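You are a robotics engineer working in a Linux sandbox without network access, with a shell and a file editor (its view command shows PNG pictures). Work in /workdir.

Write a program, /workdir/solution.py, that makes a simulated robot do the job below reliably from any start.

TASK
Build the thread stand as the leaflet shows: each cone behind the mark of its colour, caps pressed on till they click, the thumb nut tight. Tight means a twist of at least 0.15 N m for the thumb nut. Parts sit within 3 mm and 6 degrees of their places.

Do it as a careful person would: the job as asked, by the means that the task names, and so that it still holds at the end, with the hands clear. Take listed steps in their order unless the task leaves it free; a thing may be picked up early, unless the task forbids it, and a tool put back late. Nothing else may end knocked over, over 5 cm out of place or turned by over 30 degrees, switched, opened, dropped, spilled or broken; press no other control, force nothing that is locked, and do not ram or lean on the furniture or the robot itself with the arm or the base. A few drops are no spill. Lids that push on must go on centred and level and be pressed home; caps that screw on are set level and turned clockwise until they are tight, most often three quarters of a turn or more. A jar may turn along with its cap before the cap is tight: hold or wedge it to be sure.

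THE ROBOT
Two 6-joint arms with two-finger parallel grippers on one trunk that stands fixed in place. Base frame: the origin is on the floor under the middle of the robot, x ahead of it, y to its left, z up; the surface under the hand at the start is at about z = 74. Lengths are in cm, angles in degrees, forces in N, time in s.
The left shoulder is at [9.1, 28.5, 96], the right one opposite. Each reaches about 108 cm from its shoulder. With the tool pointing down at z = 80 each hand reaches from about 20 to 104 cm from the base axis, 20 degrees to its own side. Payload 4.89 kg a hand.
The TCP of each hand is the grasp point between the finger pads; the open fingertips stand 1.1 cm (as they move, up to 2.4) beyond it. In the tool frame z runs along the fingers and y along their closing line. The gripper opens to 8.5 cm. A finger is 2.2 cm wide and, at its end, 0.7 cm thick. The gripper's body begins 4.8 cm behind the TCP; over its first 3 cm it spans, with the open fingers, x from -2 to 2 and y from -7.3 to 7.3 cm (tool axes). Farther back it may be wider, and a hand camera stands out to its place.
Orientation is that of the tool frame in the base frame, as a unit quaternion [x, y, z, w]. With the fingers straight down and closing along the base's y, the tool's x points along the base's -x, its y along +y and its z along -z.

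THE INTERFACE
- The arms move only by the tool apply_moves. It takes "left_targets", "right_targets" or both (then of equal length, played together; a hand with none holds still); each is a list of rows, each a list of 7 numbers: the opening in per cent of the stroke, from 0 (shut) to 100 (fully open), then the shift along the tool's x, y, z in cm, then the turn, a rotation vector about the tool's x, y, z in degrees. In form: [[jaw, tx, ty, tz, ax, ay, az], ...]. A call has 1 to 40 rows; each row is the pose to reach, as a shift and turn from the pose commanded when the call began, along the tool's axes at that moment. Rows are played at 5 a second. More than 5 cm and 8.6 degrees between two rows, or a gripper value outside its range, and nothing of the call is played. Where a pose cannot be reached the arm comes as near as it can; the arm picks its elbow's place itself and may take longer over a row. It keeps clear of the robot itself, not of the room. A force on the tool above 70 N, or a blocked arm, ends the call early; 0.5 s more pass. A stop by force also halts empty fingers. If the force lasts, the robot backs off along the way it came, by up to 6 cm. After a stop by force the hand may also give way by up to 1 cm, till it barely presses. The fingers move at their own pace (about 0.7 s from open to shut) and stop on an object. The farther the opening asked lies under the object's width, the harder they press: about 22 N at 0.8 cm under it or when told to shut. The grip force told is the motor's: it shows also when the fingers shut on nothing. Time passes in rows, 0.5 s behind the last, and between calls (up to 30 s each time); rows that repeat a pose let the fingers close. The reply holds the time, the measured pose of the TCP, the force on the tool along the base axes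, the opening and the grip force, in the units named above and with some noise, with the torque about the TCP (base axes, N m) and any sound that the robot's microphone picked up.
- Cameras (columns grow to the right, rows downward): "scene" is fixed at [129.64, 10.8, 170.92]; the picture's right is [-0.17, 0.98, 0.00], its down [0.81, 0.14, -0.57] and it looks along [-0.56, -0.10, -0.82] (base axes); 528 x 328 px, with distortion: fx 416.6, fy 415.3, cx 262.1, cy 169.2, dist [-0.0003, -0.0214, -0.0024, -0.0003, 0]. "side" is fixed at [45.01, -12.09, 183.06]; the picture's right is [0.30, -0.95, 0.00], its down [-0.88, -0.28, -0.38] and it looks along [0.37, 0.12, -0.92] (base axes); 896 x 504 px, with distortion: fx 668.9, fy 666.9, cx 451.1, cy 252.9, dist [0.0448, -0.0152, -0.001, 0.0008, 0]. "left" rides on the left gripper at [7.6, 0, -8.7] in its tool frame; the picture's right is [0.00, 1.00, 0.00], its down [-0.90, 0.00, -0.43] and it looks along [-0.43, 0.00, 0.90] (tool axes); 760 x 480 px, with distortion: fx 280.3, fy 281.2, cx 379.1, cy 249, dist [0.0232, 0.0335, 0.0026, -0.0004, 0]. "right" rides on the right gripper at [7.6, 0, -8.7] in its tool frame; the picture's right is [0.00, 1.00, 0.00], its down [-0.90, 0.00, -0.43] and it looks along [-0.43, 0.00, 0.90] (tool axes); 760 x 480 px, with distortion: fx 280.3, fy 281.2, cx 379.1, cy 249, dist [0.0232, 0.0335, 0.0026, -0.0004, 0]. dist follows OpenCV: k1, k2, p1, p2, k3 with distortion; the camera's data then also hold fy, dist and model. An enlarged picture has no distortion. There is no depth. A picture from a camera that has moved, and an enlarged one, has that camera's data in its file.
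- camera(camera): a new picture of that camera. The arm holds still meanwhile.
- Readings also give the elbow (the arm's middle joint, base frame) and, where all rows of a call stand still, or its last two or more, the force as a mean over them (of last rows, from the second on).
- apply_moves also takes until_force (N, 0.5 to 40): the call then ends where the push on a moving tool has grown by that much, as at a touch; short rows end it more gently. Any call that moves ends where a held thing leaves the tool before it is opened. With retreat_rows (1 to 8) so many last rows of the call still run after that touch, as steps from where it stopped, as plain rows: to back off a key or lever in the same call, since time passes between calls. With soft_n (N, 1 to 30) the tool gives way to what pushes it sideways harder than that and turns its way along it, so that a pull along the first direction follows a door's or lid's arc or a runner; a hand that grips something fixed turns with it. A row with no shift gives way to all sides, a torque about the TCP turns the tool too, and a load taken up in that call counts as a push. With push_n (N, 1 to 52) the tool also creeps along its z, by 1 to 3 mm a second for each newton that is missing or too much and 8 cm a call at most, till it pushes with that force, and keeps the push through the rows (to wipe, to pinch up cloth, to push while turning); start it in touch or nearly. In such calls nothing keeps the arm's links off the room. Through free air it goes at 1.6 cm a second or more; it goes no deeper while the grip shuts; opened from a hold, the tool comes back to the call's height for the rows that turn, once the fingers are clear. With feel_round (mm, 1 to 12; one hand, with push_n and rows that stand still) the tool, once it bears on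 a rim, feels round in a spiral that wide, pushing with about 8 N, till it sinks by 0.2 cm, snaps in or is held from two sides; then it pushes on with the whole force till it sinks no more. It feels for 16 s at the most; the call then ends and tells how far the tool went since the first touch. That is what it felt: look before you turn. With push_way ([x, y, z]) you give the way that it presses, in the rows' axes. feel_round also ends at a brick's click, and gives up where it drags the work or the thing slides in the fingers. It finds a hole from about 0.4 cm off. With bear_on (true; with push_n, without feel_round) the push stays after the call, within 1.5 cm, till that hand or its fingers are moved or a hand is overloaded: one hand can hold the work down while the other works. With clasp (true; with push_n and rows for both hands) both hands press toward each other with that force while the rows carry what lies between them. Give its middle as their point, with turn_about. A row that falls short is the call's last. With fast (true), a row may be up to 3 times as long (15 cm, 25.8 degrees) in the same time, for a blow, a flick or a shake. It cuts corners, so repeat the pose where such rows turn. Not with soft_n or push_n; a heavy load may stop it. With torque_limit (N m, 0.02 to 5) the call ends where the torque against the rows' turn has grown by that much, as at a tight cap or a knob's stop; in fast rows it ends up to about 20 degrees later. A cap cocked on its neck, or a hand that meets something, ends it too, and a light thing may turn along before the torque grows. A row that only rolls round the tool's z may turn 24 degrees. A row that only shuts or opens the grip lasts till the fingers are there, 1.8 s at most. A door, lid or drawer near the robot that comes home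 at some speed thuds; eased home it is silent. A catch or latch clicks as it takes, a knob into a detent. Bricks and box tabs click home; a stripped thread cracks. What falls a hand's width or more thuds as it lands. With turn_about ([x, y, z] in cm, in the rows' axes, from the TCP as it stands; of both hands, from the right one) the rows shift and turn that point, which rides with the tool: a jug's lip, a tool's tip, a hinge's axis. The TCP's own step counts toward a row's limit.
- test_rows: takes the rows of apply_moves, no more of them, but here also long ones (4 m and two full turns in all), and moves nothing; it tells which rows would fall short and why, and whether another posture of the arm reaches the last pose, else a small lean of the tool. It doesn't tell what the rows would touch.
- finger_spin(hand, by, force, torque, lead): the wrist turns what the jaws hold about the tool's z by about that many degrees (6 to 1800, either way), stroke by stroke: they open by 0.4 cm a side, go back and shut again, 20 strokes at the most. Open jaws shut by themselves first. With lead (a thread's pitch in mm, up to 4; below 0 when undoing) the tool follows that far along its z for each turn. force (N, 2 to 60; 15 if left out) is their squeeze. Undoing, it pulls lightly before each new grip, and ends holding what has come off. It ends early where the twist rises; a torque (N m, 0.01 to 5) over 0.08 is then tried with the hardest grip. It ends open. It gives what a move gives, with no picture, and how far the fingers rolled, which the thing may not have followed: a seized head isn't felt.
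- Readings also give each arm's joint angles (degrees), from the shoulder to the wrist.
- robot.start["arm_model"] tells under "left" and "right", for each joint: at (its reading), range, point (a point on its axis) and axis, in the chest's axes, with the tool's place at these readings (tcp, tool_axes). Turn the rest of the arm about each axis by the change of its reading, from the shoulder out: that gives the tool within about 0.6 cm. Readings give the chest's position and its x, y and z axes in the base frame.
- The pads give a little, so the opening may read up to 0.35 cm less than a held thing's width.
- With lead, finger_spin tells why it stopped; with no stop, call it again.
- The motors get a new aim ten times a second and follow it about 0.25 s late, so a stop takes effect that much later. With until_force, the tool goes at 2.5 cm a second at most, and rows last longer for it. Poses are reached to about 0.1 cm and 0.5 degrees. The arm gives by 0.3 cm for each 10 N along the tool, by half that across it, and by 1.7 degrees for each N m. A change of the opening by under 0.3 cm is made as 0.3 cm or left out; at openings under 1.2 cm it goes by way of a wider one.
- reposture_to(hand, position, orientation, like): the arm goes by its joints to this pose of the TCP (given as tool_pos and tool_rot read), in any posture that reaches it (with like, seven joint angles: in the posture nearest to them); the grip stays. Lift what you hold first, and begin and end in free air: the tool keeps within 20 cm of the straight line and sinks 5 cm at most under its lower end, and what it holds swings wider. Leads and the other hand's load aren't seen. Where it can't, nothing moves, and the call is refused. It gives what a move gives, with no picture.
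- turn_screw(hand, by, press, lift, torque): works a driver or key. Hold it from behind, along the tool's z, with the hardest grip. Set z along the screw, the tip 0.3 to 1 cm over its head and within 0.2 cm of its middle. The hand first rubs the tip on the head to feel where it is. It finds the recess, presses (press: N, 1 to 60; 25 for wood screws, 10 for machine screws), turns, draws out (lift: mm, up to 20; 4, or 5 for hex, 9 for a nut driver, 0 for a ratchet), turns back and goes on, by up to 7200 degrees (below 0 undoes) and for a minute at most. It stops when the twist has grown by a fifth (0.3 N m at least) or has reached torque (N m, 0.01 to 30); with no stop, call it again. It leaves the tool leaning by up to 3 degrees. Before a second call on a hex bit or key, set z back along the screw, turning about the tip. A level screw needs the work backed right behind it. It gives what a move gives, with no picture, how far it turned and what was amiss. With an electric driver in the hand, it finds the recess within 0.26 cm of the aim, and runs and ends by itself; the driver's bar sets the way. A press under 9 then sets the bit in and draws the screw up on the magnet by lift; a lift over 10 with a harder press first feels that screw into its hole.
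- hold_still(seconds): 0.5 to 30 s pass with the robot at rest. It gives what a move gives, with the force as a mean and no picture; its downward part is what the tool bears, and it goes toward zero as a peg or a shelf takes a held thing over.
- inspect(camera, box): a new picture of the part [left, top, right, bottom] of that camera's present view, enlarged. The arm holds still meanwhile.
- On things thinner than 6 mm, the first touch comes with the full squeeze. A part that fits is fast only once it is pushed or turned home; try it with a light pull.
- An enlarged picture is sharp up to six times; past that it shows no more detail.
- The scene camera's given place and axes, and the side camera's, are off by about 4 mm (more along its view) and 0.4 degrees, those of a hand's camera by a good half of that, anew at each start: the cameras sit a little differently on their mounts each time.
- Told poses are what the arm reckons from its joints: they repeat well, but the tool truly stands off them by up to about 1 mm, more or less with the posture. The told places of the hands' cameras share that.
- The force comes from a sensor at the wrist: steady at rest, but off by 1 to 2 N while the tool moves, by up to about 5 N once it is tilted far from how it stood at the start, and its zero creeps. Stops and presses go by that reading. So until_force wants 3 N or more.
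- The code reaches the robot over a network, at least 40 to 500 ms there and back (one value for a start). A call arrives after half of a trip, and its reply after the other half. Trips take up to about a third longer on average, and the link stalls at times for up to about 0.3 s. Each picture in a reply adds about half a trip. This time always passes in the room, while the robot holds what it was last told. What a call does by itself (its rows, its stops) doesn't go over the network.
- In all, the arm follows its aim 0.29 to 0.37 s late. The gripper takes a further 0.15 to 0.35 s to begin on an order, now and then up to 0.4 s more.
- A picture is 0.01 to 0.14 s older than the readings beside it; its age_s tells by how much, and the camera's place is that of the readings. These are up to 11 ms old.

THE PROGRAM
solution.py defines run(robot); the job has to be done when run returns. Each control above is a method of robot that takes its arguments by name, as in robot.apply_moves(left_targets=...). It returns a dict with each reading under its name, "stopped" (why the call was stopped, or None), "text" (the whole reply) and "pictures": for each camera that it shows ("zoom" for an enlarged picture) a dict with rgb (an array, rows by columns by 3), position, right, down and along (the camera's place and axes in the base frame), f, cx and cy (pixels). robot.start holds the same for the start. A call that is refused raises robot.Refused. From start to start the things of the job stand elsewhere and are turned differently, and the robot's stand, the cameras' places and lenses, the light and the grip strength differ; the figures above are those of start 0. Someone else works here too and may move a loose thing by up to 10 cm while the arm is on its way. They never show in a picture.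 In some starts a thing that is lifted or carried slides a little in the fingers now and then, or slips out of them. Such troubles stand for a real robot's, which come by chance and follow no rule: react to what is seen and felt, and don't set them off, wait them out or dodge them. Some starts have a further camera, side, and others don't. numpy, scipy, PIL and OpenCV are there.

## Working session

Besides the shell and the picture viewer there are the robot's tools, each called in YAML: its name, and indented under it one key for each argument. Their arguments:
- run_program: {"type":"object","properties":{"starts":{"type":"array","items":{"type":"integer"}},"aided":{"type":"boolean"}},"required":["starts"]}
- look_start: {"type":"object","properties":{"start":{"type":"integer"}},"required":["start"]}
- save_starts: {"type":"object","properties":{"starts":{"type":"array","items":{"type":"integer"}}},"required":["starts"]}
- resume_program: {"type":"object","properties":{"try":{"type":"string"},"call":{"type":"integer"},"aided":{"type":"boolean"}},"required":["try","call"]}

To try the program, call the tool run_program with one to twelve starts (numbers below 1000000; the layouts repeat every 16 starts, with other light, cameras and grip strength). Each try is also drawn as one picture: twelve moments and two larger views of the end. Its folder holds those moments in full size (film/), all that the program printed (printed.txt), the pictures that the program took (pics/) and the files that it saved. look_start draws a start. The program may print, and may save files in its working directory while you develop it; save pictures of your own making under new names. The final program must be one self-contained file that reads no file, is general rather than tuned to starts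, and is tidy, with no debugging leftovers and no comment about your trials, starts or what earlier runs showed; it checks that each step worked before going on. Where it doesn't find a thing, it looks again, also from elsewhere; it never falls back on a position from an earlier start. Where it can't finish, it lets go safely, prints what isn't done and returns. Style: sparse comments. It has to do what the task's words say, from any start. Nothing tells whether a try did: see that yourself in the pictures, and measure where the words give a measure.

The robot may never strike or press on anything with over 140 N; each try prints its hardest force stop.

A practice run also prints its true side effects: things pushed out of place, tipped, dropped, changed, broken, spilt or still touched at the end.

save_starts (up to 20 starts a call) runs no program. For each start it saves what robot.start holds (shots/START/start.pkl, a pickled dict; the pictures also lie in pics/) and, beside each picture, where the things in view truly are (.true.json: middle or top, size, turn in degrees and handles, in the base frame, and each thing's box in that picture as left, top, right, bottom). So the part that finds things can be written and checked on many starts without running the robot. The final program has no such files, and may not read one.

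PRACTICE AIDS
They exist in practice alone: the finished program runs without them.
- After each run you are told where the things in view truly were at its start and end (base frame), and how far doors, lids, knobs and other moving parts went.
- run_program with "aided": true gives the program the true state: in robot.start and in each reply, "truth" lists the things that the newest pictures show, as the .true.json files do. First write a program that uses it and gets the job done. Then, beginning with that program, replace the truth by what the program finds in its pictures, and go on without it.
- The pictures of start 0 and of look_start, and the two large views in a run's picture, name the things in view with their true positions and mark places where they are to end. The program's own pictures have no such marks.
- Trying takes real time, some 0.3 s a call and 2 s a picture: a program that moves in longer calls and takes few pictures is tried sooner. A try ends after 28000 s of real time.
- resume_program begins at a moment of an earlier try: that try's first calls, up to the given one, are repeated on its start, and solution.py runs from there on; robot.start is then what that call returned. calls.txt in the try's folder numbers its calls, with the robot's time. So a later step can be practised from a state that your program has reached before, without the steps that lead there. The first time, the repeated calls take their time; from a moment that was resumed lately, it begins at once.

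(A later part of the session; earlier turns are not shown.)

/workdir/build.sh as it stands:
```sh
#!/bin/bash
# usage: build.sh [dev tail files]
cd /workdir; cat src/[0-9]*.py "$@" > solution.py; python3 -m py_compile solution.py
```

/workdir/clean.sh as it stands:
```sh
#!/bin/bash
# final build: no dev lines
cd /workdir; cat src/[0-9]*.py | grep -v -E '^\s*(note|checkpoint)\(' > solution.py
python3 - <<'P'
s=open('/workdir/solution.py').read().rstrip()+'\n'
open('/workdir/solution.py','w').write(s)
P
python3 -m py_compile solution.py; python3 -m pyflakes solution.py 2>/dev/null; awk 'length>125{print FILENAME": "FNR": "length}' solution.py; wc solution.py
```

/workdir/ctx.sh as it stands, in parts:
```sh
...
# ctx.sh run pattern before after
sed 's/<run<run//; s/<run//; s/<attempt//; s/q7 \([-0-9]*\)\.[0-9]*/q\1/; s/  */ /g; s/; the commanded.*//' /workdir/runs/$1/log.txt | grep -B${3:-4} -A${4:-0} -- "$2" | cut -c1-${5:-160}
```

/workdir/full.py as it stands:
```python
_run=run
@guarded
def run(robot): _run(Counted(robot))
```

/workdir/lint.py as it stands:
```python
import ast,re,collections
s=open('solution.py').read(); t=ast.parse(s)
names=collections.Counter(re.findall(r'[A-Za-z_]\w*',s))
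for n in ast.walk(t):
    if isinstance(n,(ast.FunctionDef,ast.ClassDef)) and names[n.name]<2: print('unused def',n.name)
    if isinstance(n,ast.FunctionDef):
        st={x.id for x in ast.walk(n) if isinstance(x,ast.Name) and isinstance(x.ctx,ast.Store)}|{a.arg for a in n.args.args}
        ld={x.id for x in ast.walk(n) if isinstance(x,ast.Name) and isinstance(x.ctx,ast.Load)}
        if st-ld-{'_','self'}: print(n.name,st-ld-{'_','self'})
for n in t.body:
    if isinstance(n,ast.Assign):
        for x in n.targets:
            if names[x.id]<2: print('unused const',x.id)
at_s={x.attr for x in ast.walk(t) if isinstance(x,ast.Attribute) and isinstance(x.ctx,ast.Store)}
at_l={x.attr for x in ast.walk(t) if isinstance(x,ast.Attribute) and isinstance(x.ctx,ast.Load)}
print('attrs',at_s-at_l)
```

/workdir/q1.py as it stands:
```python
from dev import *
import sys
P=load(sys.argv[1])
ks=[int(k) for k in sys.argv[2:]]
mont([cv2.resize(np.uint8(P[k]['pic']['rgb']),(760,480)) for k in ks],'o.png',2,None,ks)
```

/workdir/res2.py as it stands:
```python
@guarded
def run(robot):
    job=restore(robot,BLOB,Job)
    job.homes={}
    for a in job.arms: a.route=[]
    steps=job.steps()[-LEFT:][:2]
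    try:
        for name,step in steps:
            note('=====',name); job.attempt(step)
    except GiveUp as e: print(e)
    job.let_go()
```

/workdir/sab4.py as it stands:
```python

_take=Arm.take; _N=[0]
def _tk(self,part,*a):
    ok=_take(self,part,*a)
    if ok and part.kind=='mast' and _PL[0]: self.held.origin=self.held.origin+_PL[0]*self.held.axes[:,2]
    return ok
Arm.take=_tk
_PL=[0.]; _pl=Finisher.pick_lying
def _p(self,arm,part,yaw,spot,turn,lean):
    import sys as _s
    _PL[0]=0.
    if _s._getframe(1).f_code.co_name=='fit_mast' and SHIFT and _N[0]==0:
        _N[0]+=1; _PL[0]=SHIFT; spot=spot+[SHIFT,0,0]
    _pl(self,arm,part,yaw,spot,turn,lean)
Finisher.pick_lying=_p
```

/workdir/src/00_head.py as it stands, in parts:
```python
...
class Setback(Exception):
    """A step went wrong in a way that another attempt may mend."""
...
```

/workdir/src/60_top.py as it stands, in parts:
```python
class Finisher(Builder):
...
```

```bash
cd /workdir && grep -v '^  \.' runs/031_start305/log.txt | grep -v PIC | cut -c1-130; echo "SHIFT=2.6" >> ck_tail.py; ./build.sh log_tail.py ck_tail.py sab4.py res2.py
```

```text
===== the mast
locate mast [67.96  4.03 75.  ] 269.79 0.8341901
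take [67.93  4.03 75.06] 269.81 0.80
slide 3.00 0.769784
held mast [-0.   -0.04 -0.03  0.03  0.38 -0.  ] [-0.   -0.04 -0.03  0.03  0.38 -0.  ] 0.22 0.85
held mast [-0.01  0.01 -0.01  0.   -0.1  -0.  ] [-0.01  0.01 -0.01  0.   -0.1  -0.  ] 0.00 0.78
socket [92.17 -5.41 78.5 ] 0.72158587
entered 0 [-0.05 -0.04 -0.96]
seated mast [ 0.07  0.02 -0.06]
===== the thread guide
locate guide [70.32 -6.   74.4 ] 179.79 0.8504792
guide grip right 28.00 -0.82 -0.82
take [70.29 -6.04 74.44] 179.78 0.70
held guide [ 0.1  -0.05 -0.72 -0.    2.64 -0.02] [ 0.   -0.   -0.01  0.    0.04  0.05] -0.08 0.72
sight [-0.01 -0.    0.01] 27.73 0.72 [92.25 -5.42 95.2 ] 0.55 0.03
stand 0.80 [0.  0.2 0. ]
entered 0 [ 0.04 -0.05 -1.99]
seated guide [-0.01  0.02  0.29]
```

```bash
cd /workdir && cat > sab5.py <<'EOF'

_ss=Finisher.sight_socket; _N=[0]
def _s(self,*a):
    r=_ss(self,*a)
    if not _N[0]: _N[0]=1; raise Setback('forced')
    return r
Finisher.sight_socket=_s
EOF
./build.sh log_tail.py ck_tail.py sab5.py res2.py
```

```text
(no output)
```

resume_program:
  try: "030_start305"
  call: 323

```text
start 305: the program ran to its end; ended at 1135 s after 146 calls; force stops 0; side effects: none; picture: runs/032_start305/film.png
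truly, at the start (base frame, cm): thread stand base middle [87.8, -5.4, 79.1], turned -91.0 degrees; cone cup middle [71.4, 16.6, 75.1], turned -90.0 degrees; cone holder middle [71.4, 24.5, 75.9], turned -90.0 degrees; yellow overlocker cone middle [88.9, -29.2, 77.9], turned -92.0 degrees; cone cup middle [81.0, 24.5, 75.1], turned -90.0 degrees; cone holder middle [81.0, 16.6, 75.9], turned -90.0 degrees; red overlocker cone middle [90.6, 16.6, 77.9], turned -90.0 degrees; cone cup middle [69.7, -28.6, 75.1], turned -92.0 degrees; cone holder middle [79.3, -28.9, 75.9], turned -92.0 degrees; green overlocker cone middle [88.4, -45.0, 77.9], turned -92.0 degrees; cone cup middle [79.1, -36.8, 75.1], turned -92.0 degrees; cone holder middle [69.5, -36.5, 75.9], turned -92.0 degrees; blue overlocker cone middle [90.6, 32.4, 77.9], turned -90.0 degrees; square mast middle [67.9, -5.9, 75.0], turned 38.0 degrees; thread guide middle [73.5, -6.0, 75.1], turned 90.0 degrees; cone cap middle [81.0, 32.4, 75.4], turned -90.0 degrees
truly, at the end (base frame, cm): thread stand base middle [87.8, -5.4, 79.1], turned -91.0 degrees; cone cup middle [86.2, -1.5, 76.2], turned -85.0 degrees; yellow overlocker cone middle [86.3, 6.3, 79.4], turned -68.0 degrees; cone cup middle [86.3, 6.2, 76.2], turned -103.0 degrees; red overlocker cone middle [86.2, -1.4, 79.4], turned -106.0 degrees; cone cup middle [86.1, -9.3, 76.2], turned -80.0 degrees; green overlocker cone middle [86.1, -9.2, 79.4], turned -68.0 degrees; cone cup middle [86.0, -17.1, 76.2], turned -79.0 degrees; blue overlocker cone middle [86.0, -17.0, 79.4], turned -118.0 degrees; square mast middle [92.0, -5.5, 85.3], turned 89.0 degrees; thread guide middle [88.6, -5.4, 93.0], turned -91.0 degrees; cone cap middle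 [86.3, 6.3, 83.9], turned -108.0 degrees; cone cap middle [86.2, -1.5, 83.9], turned -107.0 degrees; cone cap middle [86.0, -17.1, 83.9], turned -74.0 degrees; cone cap middle [86.1, -9.3, 83.9], turned -72.0 degrees; thumb nut middle [71.4, 32.4, 75.2], turned -90.0 degrees
Trying again: forced.
Trying again: the mast could not be gripped.
Trying again: the left arm was stopped: stopped in row 5 (left hand): the held thing left the tool; the commanded pose is now the measured one.
```

```bash
cd /workdir && grep -v '^  \.' runs/032_start305/log.txt | grep -v PIC | cut -c1-110
```

```text
===== the mast
locate mast [67.97  4.04 75.  ] 269.78 0.82029974
take [67.94  4.06 75.01] 269.79 0.81
slide 3.00 0.6034522
held mast [-0.   -0.01  0.02 -0.03 -0.07 -0.  ] [ 0.   -0.01  0.02 -0.03  0.   -0.  ] -0.01 0.78
held mast [ 0.01  0.03  0.01 -0.01 -0.26 -0.  ] [ 0.01  0.03  0.01 -0.01 -0.26 -0.  ] 0.00 0.78
socket [92.2 -5.4 78.5] 0.7897181
SETBACK forced
locate mast [67.9  7.3 75. ] 269.71 0.8287083
lay back left [13.    0.   -0.45] 0.00 30
take [67.89  7.29 75.  ] 269.80 0.78
SETBACK the mast could not be gripped
locate mast [67.9  7.3 75. ] 269.68 0.82515115
lay back left [ 6.5   0.   -0.45] 0.00 30
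take [67.85  7.21 75.05] 269.85 0.83
SETBACK the left arm was stopped: stopped in row 5 (left hand): the held thing left the tool; the commanded po
locate mast [66.8   8.31 75.01] 269.61 0.7725459
lay back left [15.    0.   -0.45] 0.00 30
take [66.77  8.29 75.02] 269.79 0.73
locate mast [68.08  4.08 75.  ] 269.72 0.82027817
take [68.03  4.11 75.04] 269.70 0.88
slide -0.15 0.47283792
held mast [-0.    0.04  0.01 -0.    1.37  0.  ] [-0.    0.04  0.01 -0.    1.37  0.  ] 0.10 0.81
held mast [-0.    0.02 -0.    0.01 -0.97  0.  ] [-0.    0.02 -0.    0.01 -0.97  0.  ] 0.00 0.85
socket [92.17 -5.41 78.51] 0.7974807
entered 0 [-0.04 -0.01 -0.96]
seated mast [0.06 0.03 0.05]
===== the thread guide
locate guide [70.11 -6.31 74.4 ] 180.31 0.81963223
guide grip right 30.00 -0.79 -0.79
take [70.05 -6.34 74.43] 180.32 0.74
held guide [ 0.06 -0.07 -0.28 -0.01 -0.45 -0.02] [ 0.02 -0.05  0.01  0.   -0.04 -0.06] -0.17 0.73
sight [-0.02 -0.05 -0.02] 30.06 0.73 [92.32 -5.39 95.2 ] 0.53 0.12
stand 0.82 [0.  0.2 0. ]
entered 0 [ 0.05 -0.02 -1.95]
seated guide [-0.01  0.09  0.03]
```

```bash
cd /workdir && ./clean.sh && awk 'length>120' solution.py; python3 lint.py; ./build.sh log_tail.py full.py
```

```text
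 1655 10427 84565 solution.py
unused def run
attrs set()
```

run_program:
  starts: [312,313,314,315,316,317,318,319,320,321,322,323]

```text
start 312: the program ran to its end; ended at 399 s after 197 calls; force stops 0; side effects: none; picture: runs/033_start312/film.png
truly, at the start (base frame, cm): thread stand base middle [89.0, -6.0, 79.1], turned -90.0 degrees; cone cup middle [70.4, 18.3, 75.1], turned -82.0 degrees; cone holder middle [69.2, 26.1, 75.9], turned -82.0 degrees; yellow overlocker cone middle [90.6, -28.6, 77.9], turned -90.0 degrees; cone cup middle [78.7, 27.5, 75.1], turned -82.0 degrees; cone holder middle [79.9, 19.7, 75.9], turned -82.0 degrees; red overlocker cone middle [89.4, 21.1, 77.9], turned -82.0 degrees; cone cup middle [71.4, -28.6, 75.1], turned -90.0 degrees; cone holder middle [81.0, -28.6, 75.9], turned -90.0 degrees; green overlocker cone middle [90.6, -44.4, 77.9], turned -90.0 degrees; cone cup middle [81.0, -36.5, 75.1], turned -90.0 degrees; cone holder middle [71.4, -36.5, 75.9], turned -90.0 degrees; blue overlocker cone middle [87.1, 36.7, 77.9], turned -82.0 degrees; square mast middle [66.2, -4.9, 75.0], turned 39.0 degrees; thread guide middle [71.8, -5.1, 75.1], turned 90.0 degrees; cone cap middle [77.6, 35.4, 75.4], turned -82.0 degrees
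truly, at the end (base frame, cm): thread stand base middle [89.0, -6.0, 79.1], turned -90.0 degrees; cone cup middle [87.3, -2.1, 76.2], turned -77.0 degrees; cone holder middle [87.3, 5.7, 77.4], turned -95.0 degrees; yellow overlocker cone middle [87.3, 5.7, 79.4], turned -66.0 degrees; cone cup middle [87.4, 5.7, 76.2], turned -94.0 degrees; cone holder middle [87.3, -2.1, 77.4], turned -94.0 degrees; red overlocker cone middle [89.4, 21.1, 77.9], turned -82.0 degrees; cone cup middle [88.5, -12.8, 77.1], turned -48.0 degrees; cone holder middle [80.9, -7.6, 75.3], turned 54.0 degrees; green overlocker cone middle [90.6, -44.4, 77.9], turned -90.0 degrees; cone cup middle [87.3, -17.7, 76.2], turned -80.0 degrees; cone holder middle [87.3, -17.7, 77.4], turned -78.0 degrees; blue overlocker cone middle [87.2, -17.9, 81.6], turned -120.0 degrees; square mast middle [66.2, -4.9, 75.0], turned 39.0 degrees; thread guide middle [71.8, -5.1, 75.1], turned 90.0 degrees; cone cap middle [77.6, 35.4, 75.4], turned -82.0 degrees
Stopped: a cone did not get down to its seat. Not done: the cone on pin 4, the cone on pin 2, the cone on pin 3, the cap on pin 1, the cap on pin 4, the cap on pin 2, the cap on pin 3, the mast, the thread guide, the thumb nut, tightening the thumb nut.

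start 313: the program ran to its end; ended at 1130 s after 570 calls; force stops 0; side effects: none; picture: runs/033_start313/film.png
truly, at the start (base frame, cm): thread stand base middle [89.0, -6.0, 79.1], turned -90.0 degrees; cone cup middle [68.8, 16.2, 75.1], turned -89.0 degrees; cone holder middle [68.7, 24.1, 75.9], turned -89.0 degrees; yellow overlocker cone middle [88.7, -30.6, 77.9], turned -89.0 degrees; cone cup middle [78.3, 24.2, 75.1], turned -89.0 degrees; cone holder middle [78.4, 16.3, 75.9], turned -89.0 degrees; red overlocker cone middle [88.0, 16.5, 77.9], turned -89.0 degrees; cone cup middle [69.5, -31.0, 75.1], turned -89.0 degrees; cone holder middle [79.1, -30.8, 75.9], turned -89.0 degrees; green overlocker cone middle [89.0, -46.3, 77.9], turned -89.0 degrees; cone cup middle [79.2, -38.7, 75.1], turned -89.0 degrees; cone holder middle [69.6, -38.9, 75.9], turned -89.0 degrees; blue overlocker cone middle [87.8, 32.3, 77.9], turned -89.0 degrees; square mast middle [66.0, -7.9, 75.0], turned 43.0 degrees; thread guide middle [71.7, -7.6, 75.1], turned 95.0 degrees; cone cap middle [78.2, 32.1, 75.4], turned -89.0 degrees
truly, at the end (base frame, cm): thread stand base middle [89.1, -6.1, 79.1], turned -90.0 degrees; cone cup middle [87.4, -2.2, 76.2], turned -85.0 degrees; cone holder middle [87.4, 5.6, 77.4], turned -98.0 degrees; yellow overlocker cone middle [87.5, 5.6, 79.4], turned -65.0 degrees; cone cup middle [87.4, 5.6, 76.2], turned -102.0 degrees; cone holder middle [87.4, -2.2, 77.4], turned -100.0 degrees; red overlocker cone middle [87.5, -2.2, 79.4], turned -101.0 degrees; cone cup middle [87.4, -10.0, 76.2], turned -73.0 degrees; cone holder middle [87.4, -10.0, 77.4], turned -77.0 degrees; green overlocker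 cone middle [87.5, -10.0, 79.4], turned -61.0 degrees; cone cup middle [87.4, -17.8, 76.2], turned -41.0 degrees; cone holder middle [87.4, -17.8, 77.4], turned -75.0 degrees; blue overlocker cone middle [87.5, -17.8, 79.4], turned -121.0 degrees; square mast middle [93.3, -6.1, 85.3], turned 1.0 degrees; thread guide middle [89.9, -6.0, 93.1], turned -91.0 degrees; cone cap middle [87.4, 5.6, 83.9], turned -106.0 degrees
The thread stand is built.

start 314: the program ran to its end; ended at 1093 s after 554 calls; force stops 0; side effects: none; picture: runs/033_start314/film.png
truly, at the start (base frame, cm): thread stand base middle [88.5, -1.4, 79.1], turned -87.0 degrees; cone cup middle [71.6, 22.3, 75.1], turned -84.0 degrees; cone holder middle [70.8, 30.2, 75.9], turned -84.0 degrees; yellow overlocker cone middle [89.2, -28.2, 77.9], turned -90.0 degrees; cone cup middle [80.3, 31.1, 75.1], turned -84.0 degrees; cone holder middle [81.1, 23.3, 75.9], turned -84.0 degrees; red overlocker cone middle [90.7, 24.2, 77.9], turned -84.0 degrees; cone cup middle [70.0, -28.1, 75.1], turned -90.0 degrees; cone holder middle [79.6, -28.1, 75.9], turned -90.0 degrees; green overlocker cone middle [89.1, -44.0, 77.9], turned -90.0 degrees; cone cup middle [79.6, -36.0, 75.1], turned -90.0 degrees; cone holder middle [70.0, -36.0, 75.9], turned -90.0 degrees; blue overlocker cone middle [89.1, 40.0, 77.9], turned -84.0 degrees; square mast middle [66.6, -3.8, 75.0], turned 37.0 degrees; thread guide middle [72.2, -4.1, 75.1], turned 88.0 degrees; cone cap middle [79.5, 39.0, 75.4], turned -84.0 degrees
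truly, at the end (base frame, cm): thread stand base middle [88.5, -1.4, 79.1], turned -87.0 degrees; cone cup middle [86.7, 2.4, 76.2], turned -84.0 degrees; cone holder middle [86.3, 10.3, 77.4], turned -93.0 degrees; yellow overlocker cone middle [86.2, 10.3, 79.4], turned -66.0 degrees; cone cup middle [86.3, 10.2, 76.2], turned -101.0 degrees; cone holder middle [86.7, 2.5, 77.4], turned -101.0 degrees; red overlocker cone middle [86.7, 2.5, 79.4], turned -96.0 degrees; cone cup middle [87.1, -5.4, 76.2], turned -78.0 degrees; cone holder middle [87.1, -5.4, 77.4], turned -79.0 degrees; green overlocker cone middle [87.1, -5.4, 79.4], turned -62.0 degrees; cone cup middle [87.4, -13.1, 76.2], turned -75.0 degrees; cone holder middle [87.4, -13.1, 77.4], turned -74.0 degrees; blue overlocker cone middle [87.5, -13.1, 79.4], turned -120.0 degrees; square mast middle [92.7, -1.1, 85.3], turned 4.0 degrees; thread guide middle [89.4, -1.3, 93.1], turned -88.0 degrees; cone cap middle [86.3, 10.2, 83.9], turned -109.0 degrees
The thread stand is built.

start 315: the program ran to its end; ended at 1197 s after 584 calls; force stops 0; side effects: none; picture: runs/033_start315/film.png
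truly, at the start (base frame, cm): thread stand base middle [88.8, -6.6, 79.1], turned -90.0 degrees; cone cup middle [69.2, 19.3, 75.1], turned -89.0 degrees; cone holder middle [69.1, 27.2, 75.9], turned -89.0 degrees; yellow overlocker cone middle [87.4, -31.2, 77.9], turned -83.0 degrees; cone cup middle [78.7, 27.3, 75.1], turned -89.0 degrees; cone holder middle [78.8, 19.4, 75.9], turned -89.0 degrees; red overlocker cone middle [88.4, 19.6, 77.9], turned -89.0 degrees; cone cup middle [68.3, -33.5, 75.1], turned -83.0 degrees; cone holder middle [77.8, -32.3, 75.9], turned -83.0 degrees; green overlocker cone middle [89.2, -46.9, 77.9], turned -83.0 degrees; cone cup middle [78.8, -40.2, 75.1], turned -83.0 degrees; cone holder middle [69.2, -41.3, 75.9], turned -83.0 degrees; blue overlocker cone middle [88.2, 35.4, 77.9], turned -89.0 degrees; square mast middle [66.6, -3.6, 75.0], turned 40.0 degrees; thread guide middle [72.3, -3.6, 75.1], turned 92.0 degrees; cone cap middle [78.6, 35.2, 75.4], turned -89.0 degrees
truly, at the end (base frame, cm): thread stand base middle [88.8, -6.6, 79.1], turned -90.0 degrees; cone cup middle [87.1, -2.7, 76.2], turned -85.0 degrees; cone holder middle [87.2, 5.2, 77.4], turned -102.0 degrees; yellow overlocker cone middle [87.2, 5.2, 79.4], turned -63.0 degrees; cone cup middle [87.1, 5.1, 76.2], turned -102.0 degrees; cone holder middle [87.1, -2.7, 77.4], turned -106.0 degrees; red overlocker cone middle [87.1, -2.6, 79.4], turned -97.0 degrees; cone cup middle [87.1, -10.5, 76.2], turned -68.0 degrees; cone holder middle [87.1, -10.4, 77.4], turned -72.0 degrees; green overlocker cone middle [87.2, -10.4, 79.4], turned -47.0 degrees; cone cup middle [87.1, -18.3, 76.2], turned -39.0 degrees; cone holder middle [87.1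, -18.3, 77.4], turned -70.0 degrees; blue overlocker cone middle [87.1, -18.3, 79.4], turned -125.0 degrees; square mast middle [93.0, -6.6, 85.3], turned 1.0 degrees; thread guide middle [89.7, -6.6, 93.2], turned -90.0 degrees; cone cap middle [87.1, 5.1, 83.9], turned -109.0 degrees
Trying again: the right arm was stopped: stopped in row 5 (right hand): the held thing left the tool; the commanded pose is now the measured one.
The thread stand is built.

start 316: the program ran to its end; ended at 1236 s after 562 calls; force stops 0; side effects: none; picture: runs/033_start316/film.png
truly, at the start (base frame, cm): thread stand base middle [92.8, -5.5, 79.1], turned -89.0 degrees; cone cup middle [75.1, 18.5, 75.1], turned -93.0 degrees; cone holder middle [75.5, 26.4, 75.9], turned -93.0 degrees; yellow overlocker cone middle [94.2, -32.7, 77.9], turned -85.0 degrees; cone cup middle [85.1, 25.9, 75.1], turned -93.0 degrees; cone holder middle [84.7, 18.1, 75.9], turned -93.0 degrees; red overlocker cone middle [94.3, 17.6, 77.9], turned -93.0 degrees; cone cup middle [75.1, -34.4, 75.1], turned -85.0 degrees; cone holder middle [84.7, -33.5, 75.9], turned -85.0 degrees; green overlocker cone middle [95.6, -48.5, 77.9], turned -85.0 degrees; cone cup middle [85.3, -41.4, 75.1], turned -85.0 degrees; cone holder middle [75.8, -42.2, 75.9], turned -85.0 degrees; blue overlocker cone middle [95.0, 33.4, 77.9], turned -93.0 degrees; square mast middle [71.9, -7.9, 75.0], turned 41.0 degrees; thread guide middle [77.5, -7.8, 75.1], turned 93.0 degrees; cone cap middle [85.4, 33.8, 75.4], turned -93.0 degrees
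truly, at the end (base frame, cm): thread stand base middle [92.9, -5.5, 79.1], turned -89.0 degrees; cone cup middle [91.2, -1.6, 76.2], turned -94.0 degrees; cone holder middle [91.0, 6.2, 77.4], turned -105.0 degrees; yellow overlocker cone middle [91.0, 6.2, 79.4], turned -61.0 degrees; cone cup middle [91.0, 6.1, 76.2], turned -102.0 degrees; cone holder middle [91.2, -1.6, 77.4], turned -105.0 degrees; red overlocker cone middle [91.2, -1.6, 79.4], turned -101.0 degrees; cone cup middle [91.3, -9.4, 76.2], turned -66.0 degrees; cone holder middle [91.2, -9.4, 77.4], turned -72.0 degrees; green overlocker cone middle [91.1, -9.4, 79.4], turned -58.0 degrees; cone cup middle [91.4, -17.2, 76.2], turned -42.0 degrees; cone holder middle [91.4, -17.2, 77.4], turned -69.0 degrees; blue overlocker cone middle [91.4, -17.3, 79.4], turned -124.0 degrees; square mast middle [97.0, -5.5, 85.3], turned 1.0 degrees; thread guide middle [93.7, -5.4, 93.1], turned -90.0 degrees; cone cap middle [91.0, 6.2, 83.9], turned -112.0 degrees
The thread stand is built.

start 317: the program ran to its end; ended at 1231 s after 629 calls; force stops 0; side effects: none; picture: runs/033_start317/film.png
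truly, at the start (base frame, cm): thread stand base middle [87.5, 4.0, 79.1], turned -90.0 degrees; cone cup middle [68.8, 28.9, 75.1], turned -91.0 degrees; cone holder middle [69.0, 36.8, 75.9], turned -91.0 degrees; yellow overlocker cone middle [89.3, -23.1, 77.9], turned -94.0 degrees; cone cup middle [78.6, 36.6, 75.1], turned -91.0 degrees; cone holder middle [78.4, 28.7, 75.9], turned -91.0 degrees; red overlocker cone middle [88.0, 28.5, 77.9], turned -91.0 degrees; cone cup middle [70.2, -21.7, 75.1], turned -94.0 degrees; cone holder middle [79.7, -22.4, 75.9], turned -94.0 degrees; green overlocker cone middle [88.1, -38.9, 77.9], turned -94.0 degrees; cone cup middle [79.2, -30.3, 75.1], turned -94.0 degrees; cone holder middle [69.6, -29.6, 75.9], turned -94.0 degrees; blue overlocker cone middle [88.4, 44.3, 77.9], turned -91.0 degrees; square mast middle [67.0, 1.7, 75.0], turned 38.0 degrees; thread guide middle [72.6, 1.5, 75.1], turned 89.0 degrees; cone cap middle [78.8, 44.5, 75.4], turned -91.0 degrees
truly, at the end (base frame, cm): thread stand base middle [87.5, 4.0, 79.1], turned -90.0 degrees; cone cup middle [85.8, 7.9, 76.2], turned -96.0 degrees; cone holder middle [85.8, 15.6, 77.4], turned -106.0 degrees; yellow overlocker cone middle [85.8, 15.6, 79.4], turned -70.0 degrees; cone cup middle [85.8, 15.7, 76.2], turned -103.0 degrees; cone holder middle [85.8, 7.9, 77.4], turned -108.0 degrees; red overlocker cone middle [85.9, 7.8, 79.4], turned -107.0 degrees; cone cup middle [85.8, 0.1, 76.2], turned -85.0 degrees; cone holder middle [85.8, 0.1, 77.4], turned -77.0 degrees; green overlocker cone middle [85.8, 0.0, 79.4], turned -74.0 degrees; cone cup middle [85.9, -7.8, 76.2], turned -77.0 degrees; cone holder middle [85.8, -7.8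, 77.4], turned -79.0 degrees; blue overlocker cone middle [85.8, -7.8, 79.4], turned -123.0 degrees; square mast middle [91.6, 3.9, 85.3], turned 0.0 degrees; thread guide middle [88.2, 3.9, 93.1], turned -92.0 degrees; cone cap middle [85.8, 15.7, 83.9], turned -112.0 degrees
The thread stand is built.

start 318: the program ran to its end; ended at 1330 s after 575 calls; force stops 0; side effects: none; picture: runs/033_start318/film.png
truly, at the start (base frame, cm): thread stand base middle [89.0, -6.0, 79.1], turned -90.0 degrees; cone cup middle [69.9, 21.0, 75.1], turned -95.0 degrees; cone holder middle [70.6, 28.8, 75.9], turned -95.0 degrees; yellow overlocker cone middle [87.9, -30.2, 77.9], turned -86.0 degrees; cone cup middle [80.1, 28.0, 75.1], turned -95.0 degrees; cone holder middle [79.4, 20.1, 75.9], turned -95.0 degrees; red overlocker cone middle [89.0, 19.3, 77.9], turned -95.0 degrees; cone cup middle [68.8, -31.7, 75.1], turned -86.0 degrees; cone holder middle [78.3, -31.0, 75.9], turned -86.0 degrees; green overlocker cone middle [89.1, -46.0, 77.9], turned -86.0 degrees; cone cup middle [78.9, -38.8, 75.1], turned -86.0 degrees; cone holder middle [69.4, -39.6, 75.9], turned -86.0 degrees; blue overlocker cone middle [90.4, 35.1, 77.9], turned -95.0 degrees; square mast middle [66.6, -5.5, 75.0], turned 44.0 degrees; thread guide middle [72.3, -5.2, 75.1], turned 95.0 degrees; cone cap middle [80.8, 35.9, 75.4], turned -95.0 degrees
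truly, at the end (base frame, cm): thread stand base middle [89.0, -6.0, 79.1], turned -90.0 degrees; cone cup middle [87.3, -2.1, 76.2], turned -96.0 degrees; cone holder middle [87.3, 5.7, 77.4], turned -107.0 degrees; yellow overlocker cone middle [87.3, 5.7, 79.4], turned -62.0 degrees; cone cup middle [87.3, 5.7, 76.2], turned -104.0 degrees; cone holder middle [87.3, -2.1, 77.4], turned -108.0 degrees; red overlocker cone middle [87.4, -2.1, 79.4], turned -103.0 degrees; cone cup middle [87.3, -9.8, 76.2], turned -70.0 degrees; cone holder middle [87.3, -9.9, 77.4], turned -70.0 degrees; green overlocker cone middle [87.4, -9.9, 79.4], turned -58.0 degrees; cone cup middle [87.3, -17.7, 76.2], turned -42.0 degrees; cone holder middle [87.3, -17.7, 77.4], turned -72.0 degrees; blue overlocker cone middle [87.4, -17.7, 79.4], turned -131.0 degrees; square mast middle [93.1, -6.0, 85.3], turned 0.0 degrees; thread guide middle [89.7, -6.0, 93.1], turned -91.0 degrees; cone cap middle [87.3, 5.7, 83.9], turned -113.0 degrees
The thread stand is built.

start 319: the program ran to its end; ended at 1113 s after 541 calls; force stops 0; side effects: none; picture: runs/033_start319/film.png
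truly, at the start (base frame, cm): thread stand base middle [87.8, -1.1, 79.1], turned -91.0 degrees; cone cup middle [69.9, 25.2, 75.1], turned -89.0 degrees; cone holder middle [69.8, 33.1, 75.9], turned -89.0 degrees; yellow overlocker cone middle [89.7, -23.8, 77.9], turned -86.0 degrees; cone cup middle [79.4, 33.2, 75.1], turned -89.0 degrees; cone holder middle [79.5, 25.3, 75.9], turned -89.0 degrees; red overlocker cone middle [89.1, 25.5, 77.9], turned -89.0 degrees; cone cup middle [70.6, -25.0, 75.1], turned -86.0 degrees; cone holder middle [80.2, -24.4, 75.9], turned -86.0 degrees; green overlocker cone middle [90.8, -39.5, 77.9], turned -86.0 degrees; cone cup middle [80.7, -32.3, 75.1], turned -86.0 degrees; cone holder middle [71.1, -32.9, 75.9], turned -86.0 degrees; blue overlocker cone middle [88.9, 41.3, 77.9], turned -89.0 degrees; square mast middle [65.8, 1.2, 75.0], turned 41.0 degrees; thread guide middle [71.4, 1.3, 75.1], turned 93.0 degrees; cone cap middle [79.3, 41.1, 75.4], turned -89.0 degrees
truly, at the end (base frame, cm): thread stand base middle [87.9, -1.1, 79.1], turned -91.0 degrees; cone cup middle [86.3, 2.8, 76.2], turned -98.0 degrees; cone holder middle [86.4, 10.6, 77.4], turned -101.0 degrees; yellow overlocker cone middle [86.4, 10.6, 79.4], turned -63.0 degrees; cone cup middle [86.4, 10.6, 76.2], turned -97.0 degrees; cone holder middle [86.2, 2.8, 77.4], turned -106.0 degrees; red overlocker cone middle [86.3, 2.9, 79.4], turned -102.0 degrees; cone cup middle [86.2, -5.0, 76.2], turned -74.0 degrees; cone holder middle [86.2, -5.0, 77.4], turned -74.0 degrees; green overlocker cone middle [86.1, -5.0, 79.4], turned -62.0 degrees; cone cup middle [86.1, -12.8, 76.2], turned -78.0 degrees; cone holder middle [86.1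, -12.8, 77.4], turned -74.0 degrees; blue overlocker cone middle [86.0, -12.7, 79.4], turned -124.0 degrees; square mast middle [92.0, -1.1, 85.3], turned 0.0 degrees; thread guide middle [88.7, -1.0, 93.1], turned -92.0 degrees; cone cap middle [86.3, 10.6, 83.9], turned -108.0 degrees
The thread stand is built.

start 320: the program ran to its end; ended at 1159 s after 618 calls; force stops 0; side effects: none; picture: runs/033_start320/film.png
truly, at the start (base frame, cm): thread stand base middle [90.4, -6.1, 79.1], turned -91.0 degrees; cone cup middle [71.2, 19.0, 75.1], turned -82.0 degrees; cone holder middle [70.1, 26.8, 75.9], turned -82.0 degrees; yellow overlocker cone middle [89.3, -32.5, 77.9], turned -93.0 degrees; cone cup middle [79.7, 28.1, 75.1], turned -82.0 degrees; cone holder middle [80.7, 20.2, 75.9], turned -82.0 degrees; red overlocker cone middle [90.2, 21.5, 77.9], turned -82.0 degrees; cone cup middle [70.1, -31.4, 75.1], turned -93.0 degrees; cone holder middle [79.7, -31.9, 75.9], turned -93.0 degrees; green overlocker cone middle [88.3, -48.3, 77.9], turned -93.0 degrees; cone cup middle [79.2, -39.8, 75.1], turned -93.0 degrees; cone holder middle [69.7, -39.2, 75.9], turned -93.0 degrees; blue overlocker cone middle [88.1, 37.2, 77.9], turned -82.0 degrees; square mast middle [66.1, -7.1, 75.0], turned 44.0 degrees; thread guide middle [71.7, -6.7, 75.1], turned 95.0 degrees; cone cap middle [78.6, 35.9, 75.4], turned -82.0 degrees
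truly, at the end (base frame, cm): thread stand base middle [90.5, -6.1, 79.1], turned -91.0 degrees; cone cup middle [88.8, -2.2, 76.2], turned -78.0 degrees; cone holder middle [88.9, 5.6, 77.4], turned -98.0 degrees; yellow overlocker cone middle [88.9, 5.7, 79.4], turned -69.0 degrees; cone cup middle [88.9, 5.6, 76.2], turned -95.0 degrees; cone holder middle [88.8, -2.2, 77.4], turned -94.0 degrees; red overlocker cone middle [88.9, -2.2, 79.4], turned -94.0 degrees; cone cup middle [88.7, -10.0, 76.2], turned -78.0 degrees; cone holder middle [88.7, -10.0, 77.4], turned -82.0 degrees; green overlocker cone middle [88.8, -10.0, 79.4], turned -66.0 degrees; cone cup middle [88.7, -17.8, 76.2], turned -78.0 degrees; cone holder middle [88.7, -17.8, 77.4], turned -78.0 degrees; blue overlocker cone middle [88.7, -17.8, 79.4], turned -119.0 degrees; square mast middle [94.6, -6.1, 85.3], turned 0.0 degrees; thread guide middle [91.2, -6.0, 93.1], turned -92.0 degrees; cone cap middle [88.9, 5.6, 83.9], turned -103.0 degrees
The thread stand is built.

start 321: the program ran to its end; ended at 1386 s after 600 calls; force stops 0; side effects: none; picture: runs/033_start321/film.png
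truly, at the start (base frame, cm): thread stand base middle [87.8, -5.4, 79.1], turned -91.0 degrees; cone cup middle [71.4, 16.6, 75.1], turned -90.0 degrees; cone holder middle [71.4, 24.5, 75.9], turned -90.0 degrees; yellow overlocker cone middle [88.9, -29.2, 77.9], turned -92.0 degrees; cone cup middle [81.0, 24.5, 75.1], turned -90.0 degrees; cone holder middle [81.0, 16.6, 75.9], turned -90.0 degrees; red overlocker cone middle [90.6, 16.6, 77.9], turned -90.0 degrees; cone cup middle [69.7, -28.6, 75.1], turned -92.0 degrees; cone holder middle [79.3, -28.9, 75.9], turned -92.0 degrees; green overlocker cone middle [88.4, -45.0, 77.9], turned -92.0 degrees; cone cup middle [79.1, -36.8, 75.1], turned -92.0 degrees; cone holder middle [69.5, -36.5, 75.9], turned -92.0 degrees; blue overlocker cone middle [90.6, 32.4, 77.9], turned -90.0 degrees; square mast middle [67.9, -5.8, 75.0], turned 38.0 degrees; thread guide middle [73.5, -6.0, 75.1], turned 90.0 degrees; cone cap middle [81.0, 32.4, 75.4], turned -90.0 degrees
truly, at the end (base frame, cm): thread stand base middle [87.9, -5.4, 79.1], turned -91.0 degrees; cone cup middle [86.2, -1.5, 76.2], turned -86.0 degrees; cone holder middle [86.3, 6.3, 77.4], turned -104.0 degrees; yellow overlocker cone middle [86.3, 6.3, 79.4], turned -68.0 degrees; cone cup middle [86.3, 6.3, 76.2], turned -103.0 degrees; cone holder middle [86.2, -1.5, 77.4], turned -98.0 degrees; red overlocker cone middle [86.3, -1.5, 79.4], turned -103.0 degrees; cone cup middle [86.1, -9.3, 76.2], turned -79.0 degrees; cone holder middle [86.1, -9.3, 77.4], turned -77.0 degrees; green overlocker cone middle [86.0, -9.3, 79.4], turned -68.0 degrees; cone cup middle [86.0, -17.0, 76.2], turned -79.0 degrees; cone holder middle [86.1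, -17.1, 77.4], turned -80.0 degrees; blue overlocker cone middle [86.0, -17.1, 79.4], turned -118.0 degrees; square mast middle [92.0, -5.4, 85.3], turned 0.0 degrees; thread guide middle [88.6, -5.3, 93.1], turned -92.0 degrees; cone cap middle [86.3, 6.3, 83.9], turned -107.0 degrees
The thread stand is built.

start 322: the program ran to its end; ended at 1048 s after 526 calls; force stops 0; side effects: none; picture: runs/033_start322/film.png
truly, at the start (base frame, cm): thread stand base middle [87.8, -16.2, 79.1], turned -89.0 degrees; cone cup middle [70.0, 7.9, 75.1], turned -87.0 degrees; cone holder middle [69.6, 15.8, 75.9], turned -87.0 degrees; yellow overlocker cone middle [89.8, -42.3, 77.9], turned -99.0 degrees; cone cup middle [79.2, 16.3, 75.1], turned -87.0 degrees; cone holder middle [79.6, 8.4, 75.9], turned -87.0 degrees; red overlocker cone middle [89.2, 8.9, 77.9], turned -87.0 degrees; cone cup middle [70.8, -39.3, 75.1], turned -99.0 degrees; cone holder middle [80.3, -40.8, 75.9], turned -99.0 degrees; green overlocker cone middle [87.3, -57.9, 77.9], turned -99.0 degrees; cone cup middle [79.1, -48.6, 75.1], turned -99.0 degrees; cone holder middle [69.6, -47.1, 75.9], turned -99.0 degrees; blue overlocker cone middle [88.4, 24.6, 77.9], turned -87.0 degrees; square mast middle [66.8, -15.5, 75.0], turned 41.0 degrees; thread guide middle [72.5, -15.5, 75.1], turned 92.0 degrees; cone cap middle [78.8, 24.2, 75.4], turned -87.0 degrees
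truly, at the end (base frame, cm): thread stand base middle [87.9, -16.2, 79.1], turned -89.0 degrees; cone cup middle [86.1, -12.4, 76.2], turned -75.0 degrees; cone holder middle [86.0, -4.6, 77.4], turned -100.0 degrees; yellow overlocker cone middle [86.0, -4.6, 79.4], turned -75.0 degrees; cone cup middle [86.0, -4.6, 76.2], turned -99.0 degrees; cone holder middle [86.1, -12.3, 77.4], turned -94.0 degrees; red overlocker cone middle [86.2, -12.4, 79.4], turned -87.0 degrees; cone cup middle [86.3, -20.2, 76.2], turned -83.0 degrees; cone holder middle [86.3, -20.1, 77.4], turned -83.0 degrees; green overlocker cone middle [86.3, -20.2, 79.4], turned -67.0 degrees; cone cup middle [86.4, -28.0, 76.2], turned -83.0 degrees; cone holder middle [86.4, -28.0, 77.4], turned -80.0 degrees; blue overlocker cone middle [86.4, -28.0, 79.4], turned -123.0 degrees; square mast middle [92.0, -16.2, 85.3], turned 1.0 degrees; thread guide middle [88.6, -16.2, 93.1], turned -90.0 degrees; cone cap middle [85.9, -4.6, 83.9], turned -109.0 degrees
The thread stand is built.

start 323: the program ran to its end; ended at 1360 s after 576 calls; force stops 0; side effects: none; picture: runs/033_start323/film.png
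truly, at the start (base frame, cm): thread stand base middle [92.8, -11.7, 79.1], turned -93.0 degrees; cone cup middle [74.5, 15.5, 75.1], turned -92.0 degrees; cone holder middle [74.8, 23.4, 75.9], turned -92.0 degrees; yellow overlocker cone middle [95.5, -36.9, 77.9], turned -88.0 degrees; cone cup middle [84.4, 23.1, 75.1], turned -92.0 degrees; cone holder middle [84.1, 15.2, 75.9], turned -92.0 degrees; red overlocker cone middle [93.7, 15.0, 77.9], turned -92.0 degrees; cone cup middle [76.3, -37.5, 75.1], turned -88.0 degrees; cone holder middle [85.9, -37.2, 75.9], turned -88.0 degrees; green overlocker cone middle [95.9, -52.7, 77.9], turned -88.0 degrees; cone cup middle [86.1, -45.1, 75.1], turned -88.0 degrees; cone holder middle [76.5, -45.4, 75.9], turned -88.0 degrees; blue overlocker cone middle [94.2, 30.8, 77.9], turned -92.0 degrees; square mast middle [71.1, -13.4, 75.0], turned 37.0 degrees; thread guide middle [76.7, -13.7, 75.1], turned 89.0 degrees; cone cap middle [84.6, 31.0, 75.4], turned -92.0 degrees
truly, at the end (base frame, cm): thread stand base middle [92.8, -11.7, 79.1], turned -93.0 degrees; cone cup middle [91.4, -7.7, 76.2], turned -92.0 degrees; cone holder middle [91.7, 0.1, 77.4], turned -106.0 degrees; yellow overlocker cone middle [91.7, 0.1, 79.4], turned -65.0 degrees; cone cup middle [91.7, 0.1, 76.2], turned -105.0 degrees; cone holder middle [91.3, -7.8, 77.4], turned -109.0 degrees; red overlocker cone middle [91.3, -7.7, 79.4], turned -104.0 degrees; cone cup middle [91.0, -15.5, 76.2], turned -73.0 degrees; cone holder middle [91.0, -15.5, 77.4], turned -73.0 degrees; green overlocker cone middle [91.1, -15.5, 79.4], turned -59.0 degrees; cone cup middle [90.6, -23.3, 76.2], turned -45.0 degrees; cone holder middle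 [90.6, -23.3, 77.4], turned -79.0 degrees; blue overlocker cone middle [90.6, -23.3, 79.4], turned -132.0 degrees; square mast middle [97.0, -11.9, 85.3], turned -3.0 degrees; thread guide middle [93.6, -11.7, 93.1], turned -94.0 degrees; cone cap middle [91.7, 0.1, 83.9], turned -112.0 degrees
The thread stand is built.
```

```bash
cd /workdir; grep -v '^  \.' runs/033_start312/log.txt | grep -v -E 'CHECKP' | awk '/cup on pin 3/{f=1} f' | cut -c1-130 | head -60;  awk '/===== the cup on pin 3/{f=1} /===== the holder on pin 1/{f=0} f' runs/033_start312/log.txt | sed 's/<run<run//; s/<run//; s/<attempt//; s/q7 \([-0-9]*\)\.[0-9]*/q\1/; s/  */ /g; s/; the commanded.*//' | grep '^ \.' | cut -c1-150
```

```text
===== the cup on pin 3
  PIC 17 right overlook
  PIC 18 right pick
  PIC 19 right sight
held cup [ 0.   -0.02  0.01 -0.   -0.12 -0.  ] [ 0.   -0.02  0.01 -0.   -0.   -0.  ] 0.01 0.85
sight [ 0.   -0.02 -0.01] 39.88 0.85 [87.35 -9.84 84.1 ] 0.90 0.08
entered 0 [ 0.01 -0.02 -0.82]
seated cup [ 0.03  0.01 -0.07]
  PIC 20 right sits
sits cup [-0.01  0.01 -0.11] 0.83
===== the holder on pin 1
  PIC 21 left overlook
  PIC 22 left pick
  PIC 23 left sight
held holder [ 0.   -0.03  0.04  0.03 -0.32 -0.  ] [ 0.   -0.02  0.    0.08 -0.14 -0.  ] 0.01 0.73
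sight [-0.   -0.02 -0.01] 40.28 0.73 [87.43  5.7  84.1 ] 0.82 0.16
entered 0 [-0.01 -0.01 -0.77]
seated holder [-0.03 -0.02  0.04]
  PIC 24 left sits
sits holder [-0.09 -0.    0.06] 0.59
===== the holder on pin 4
  PIC 25 right overlook
  PIC 26 right pick
  PIC 27 right sight
held holder [-0.05 -0.04  0.02  0.04  3.7  -0.  ] [-0.   -0.04  0.01  0.04 -0.2   0.  ] -0.12 0.61
sight [ 0.   -0.04 -0.01] 40.38 0.61 [ 87.33 -17.62  84.1 ] 0.90 0.05
entered 0 [ 0.02 -0.01 -0.79]
seated holder [ 0.02 -0.03 -0.1 ]
  PIC 28 right sits
sits holder [-0.02 -0.02 -0.07] 0.51
===== the holder on pin 2
  PIC 29 left overlook
  PIC 30 left pick
  PIC 31 left sight
held holder [-0.02 -0.02  0.03  0.03 -0.32 -0.  ] [-0.03 -0.03  0.   -0.09  0.26 -0.01] 0.03 0.62
sight [ 0.03 -0.03  0.02] 39.84 0.62 [87.43 -2.12 84.1 ] 0.85 0.18
entered 0 [ 0.04 -0.06 -0.78]
seated holder [ 0.01 -0.03  0.04]
  PIC 32 left sits
sits holder [-0.07  0.01  0.08] 0.57
===== the holder on pin 3
  PIC 33 right overlook
  PIC 34 right pick
  PIC 35 right sight
held holder [-0.03 -0.02 -0.02 -0.02 -0.43  0.  ] [-0.02 -0.02 -0.01  0.02 -0.26  0.  ] 0.04 0.64
sight [ 0.01 -0.02  0.01] 40.06 0.64 [87.33 -9.82 84.1 ] 0.78 0.05
entered 0 [ 0.02 -0.04 -0.84]
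seated holder [ 0.07 -0.   -0.13]
  PIC 36 right sits
sits holder [0.17 0.09 0.18] 0.16
===== the cone on pin 1
  PIC 37 right overlook
  PIC 38 right pick
  PIC 39 right sight
held cone [-0.04 -0.03 -0.01 -0.03  0.86  0.  ] [-0.02 -0.03 -0.01 -0.05  0.21  0.  ] -0.01 0.66
sight [ 0.02 -0.03  0.03] 39.86 0.66 [87.32  5.81 84.1 ] 0.70 0.02
entered 0 [ 0.01  0.04 -0.77]
seated cone [ 0.03 -0.03 -0.12]
  PIC 40 right sits
sits cone [-0.02 -0.05 -0.1 ] 0.88
 . 136.30 l move<park<call [ 53.92 47.97 104.02] [35.2 15. ] g 6.91 F [ 0.7 -0.1 0. ] T 0.02 q-166
 . 138.60 r move<overlook<scan [ 66.43 -27.21 96.18] [-15.1 15.2] g 8.52 F [0.4 0.4 0.4] T -0.01 q-162
 . 141.00 r move<pick<fetch [ 71.07 -28.4 89.04] [-11.9 39.9] g 6.91 F [ 1.1 0.9 -0.3] T -0.09 q-167
 . 145.90 r probe<pick<fetch [ 70.95 -28.42 79.4 ] [-11.9 39.9] g 6.91 F [1.3 1. 0.9] T -0.09 q-167
 . 147.40 r move<settle<pick [ 71.04 -28.48 78.93] [-11.9 40. ] g 6.91 F [1.7 0.4 1.2] T -0.04 q-167
 . 149.40 r probe<pick<fetch [ 71. -28.46 76.81] [-11.9 39.9] g 6.91 F [1.3 0.8 0.8] T -0.08 q-167
 . 151.70 r grip<take<pick [ 71. -28.45 76.83] [-11.9 39.9] g 5.59 F [1.3 0.8 0.7] T -0.08 q-167
 . 154.00 r move<rise<pick [ 70.98 -28.42 89.06] [-11.9 39.9] g 5.59 F [ 1.7 1.1 -0.1] T -0.13 q-167
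 . 157.00 r move<carry<sight [82.17 -9.84 89.17] [ 0.3 39.6] g 5.59 F [ 1. 0.9 -0.3] T -0.06 q-167
 . 158.90 r move<settle<enter [86.93 -9.83 87.16] [ 0.3 39.6] g 5.59 F [1.2 0.5 0.4] T -0.03 q-168
 . 161.10 r probe<enter<thread_on [86.93 -9.88 85.77] [ 0.3 39.6] g 5.59 F [1.3 1. 0.3] T -0.06 q-168
 . 165.40 r probe<lower<thread_on [86.95 -9.85 77.92] [ 0.3 39.6] g 5.59 F [1. 0.3 1.1] T 0.02 q-168 TOUCH
 . 167.20 r grip<release<thread_on [86.95 -9.86 77.92] [ 0.3 39.6] g 6.91 F [1.3 0.3 0.6] T 0.02 q-168
 . 169.30 r move<rise<release [86.95 -9.87 88.59] [ 0.3 39.6] g 6.91 F [ 1.8 0.4 -0.3] T -0.04 q-168
```

```bash
cd /workdir && awk '/===== the holder on pin 3/{f=1} /===== the cone on pin 1/{f=0} f' runs/033_start312/log.txt | sed 's/<run<run//; s/<run//; s/<attempt//; s/q7 \([-0-9]*\)\.[0-9]*/q\1/; s/  */ /g; s/; the commanded.*//' | cut -c1-190;  awk '/===== the cone on pin 4/{f=1} f' runs/033_start312/log.txt | grep -v '^  \.' | cut -c1-130; python3 q1.py 033_start312 35 36 39 40
```

```text
===== the holder on pin 3
 . 286.80 l move<park<call [ 53.92 48.03 103.89] [34.9 15.5] g 4.24 F [ 0.2 -0.4 -0.2] T 0.02 q-167
 . 289.40 r move<overlook<scan [ 76.06 -27.16 96.15] [-14.9 14.9] g 8.52 F [0.2 0.5 0.7] T -0.01 q-163
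 PIC 33 right overlook
 . 291.70 r move<pick<fetch [ 80.4 -28.31 90.52] [-15.7 39.8] g 4.24 F [0.7 0.6 0.8] T -0.05 q-164
 . 296.50 r probe<pick<fetch [ 80.43 -28.15 81.34] [-15.7 39.8] g 4.24 F [1.5 0.7 0.5] T -0.07 q-164
 PIC 34 right pick
 . 297.80 r move<settle<pick [ 80.39 -28.37 80.85] [-15.7 39.8] g 4.24 F [0.9 1.2 0.3] T -0.09 q-164
 . 299.90 r probe<pick<fetch [ 80.43 -28.35 78.16] [-15.7 39.8] g 4.24 F [1.3 1. 0.9] T -0.09 q-164
 . 301.70 r grip<take<pick [ 80.42 -28.36 78.16] [-15.7 39.8] g 2.56 F [1.3 1. 0.9] T -0.09 q-164
 . 304.00 r move<rise<pick [ 80.37 -28.31 90.5 ] [-15.7 39.8] g 2.56 F [ 1.7 1. -0.2] T -0.12 q-164
 . 306.80 r move<carry<sight [83.46 -9.78 90.53] [-0.3 40. ] g 2.56 F [0.5 0.9 0.6] T -0.05 q-167
 PIC 35 right sight
held holder [-0.03 -0.02 -0.02 -0.02 -0.43 0. ] [-0.02 -0.02 -0.01 0.02 -0.26 0. ] 0.04 0.64
sight [ 0.01 -0.02 0.01] 40.06 0.64 [87.33 -9.82 84.1 ] 0.78 0.05
 . 308.50 r move<settle<enter [86.65 -9.87 88.5 ] [-0.3 40. ] g 2.56 F [1.3 1.2 1. ] T -0.07 q-167
 . 310.60 r probe<enter<thread_on [86.69 -9.88 87.14] [-0.3 40. ] g 2.56 F [1.8 0. 0.6] T 0.04 q-167
entered 0 [ 0.02 -0.04 -0.84]
 . 314.80 r probe<lower<thread_on [86.72 -9.84 79.64] [-0.3 40.2] g 2.56 F [1.1 0.5 4.9] T -0.05 q-167
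seated holder [ 0.07 -0. -0.13]
 . 316.30 r grip<release<thread_on [86.64 -9.78 79.33] [-0.3 40.2] g 4.24 F [1.6 0.7 2.1] T -0.07 q-167
 . 318.20 r move<rise<release [86.66 -9.83 89.05] [-0.3 40.2] g 4.24 F [1.6 0.2 0.1] T 0.00 q-167
 PIC 36 right sits
sits holder [0.17 0.09 0.18] 0.16
CHECKPOINT 12 156
===== the cone on pin 4
  PIC 41 left overlook
  PIC 42 left pick
  PIC 43 left sight
held cone [-0.03 -0.03 -0.01 -0.02  0.05  0.  ] [-0.03 -0.03 -0.   -0.02  0.02  0.  ] -0.01 0.61
sight [ 0.02 -0.04  0.02] 39.89 0.61 [ 87.45 -17.73  84.1 ] 0.78 0.21
entered 0 [-0.07  0.01 -0.73]
seated cone [-0.06 -0.06  2.44]
seated cone [-0.02 -0.11  2.4 ]
seated cone [0.01 0.01 2.21]
  PIC 44 left sits
sits cone [ 0.26 -0.26 -0.45] 0.26
```

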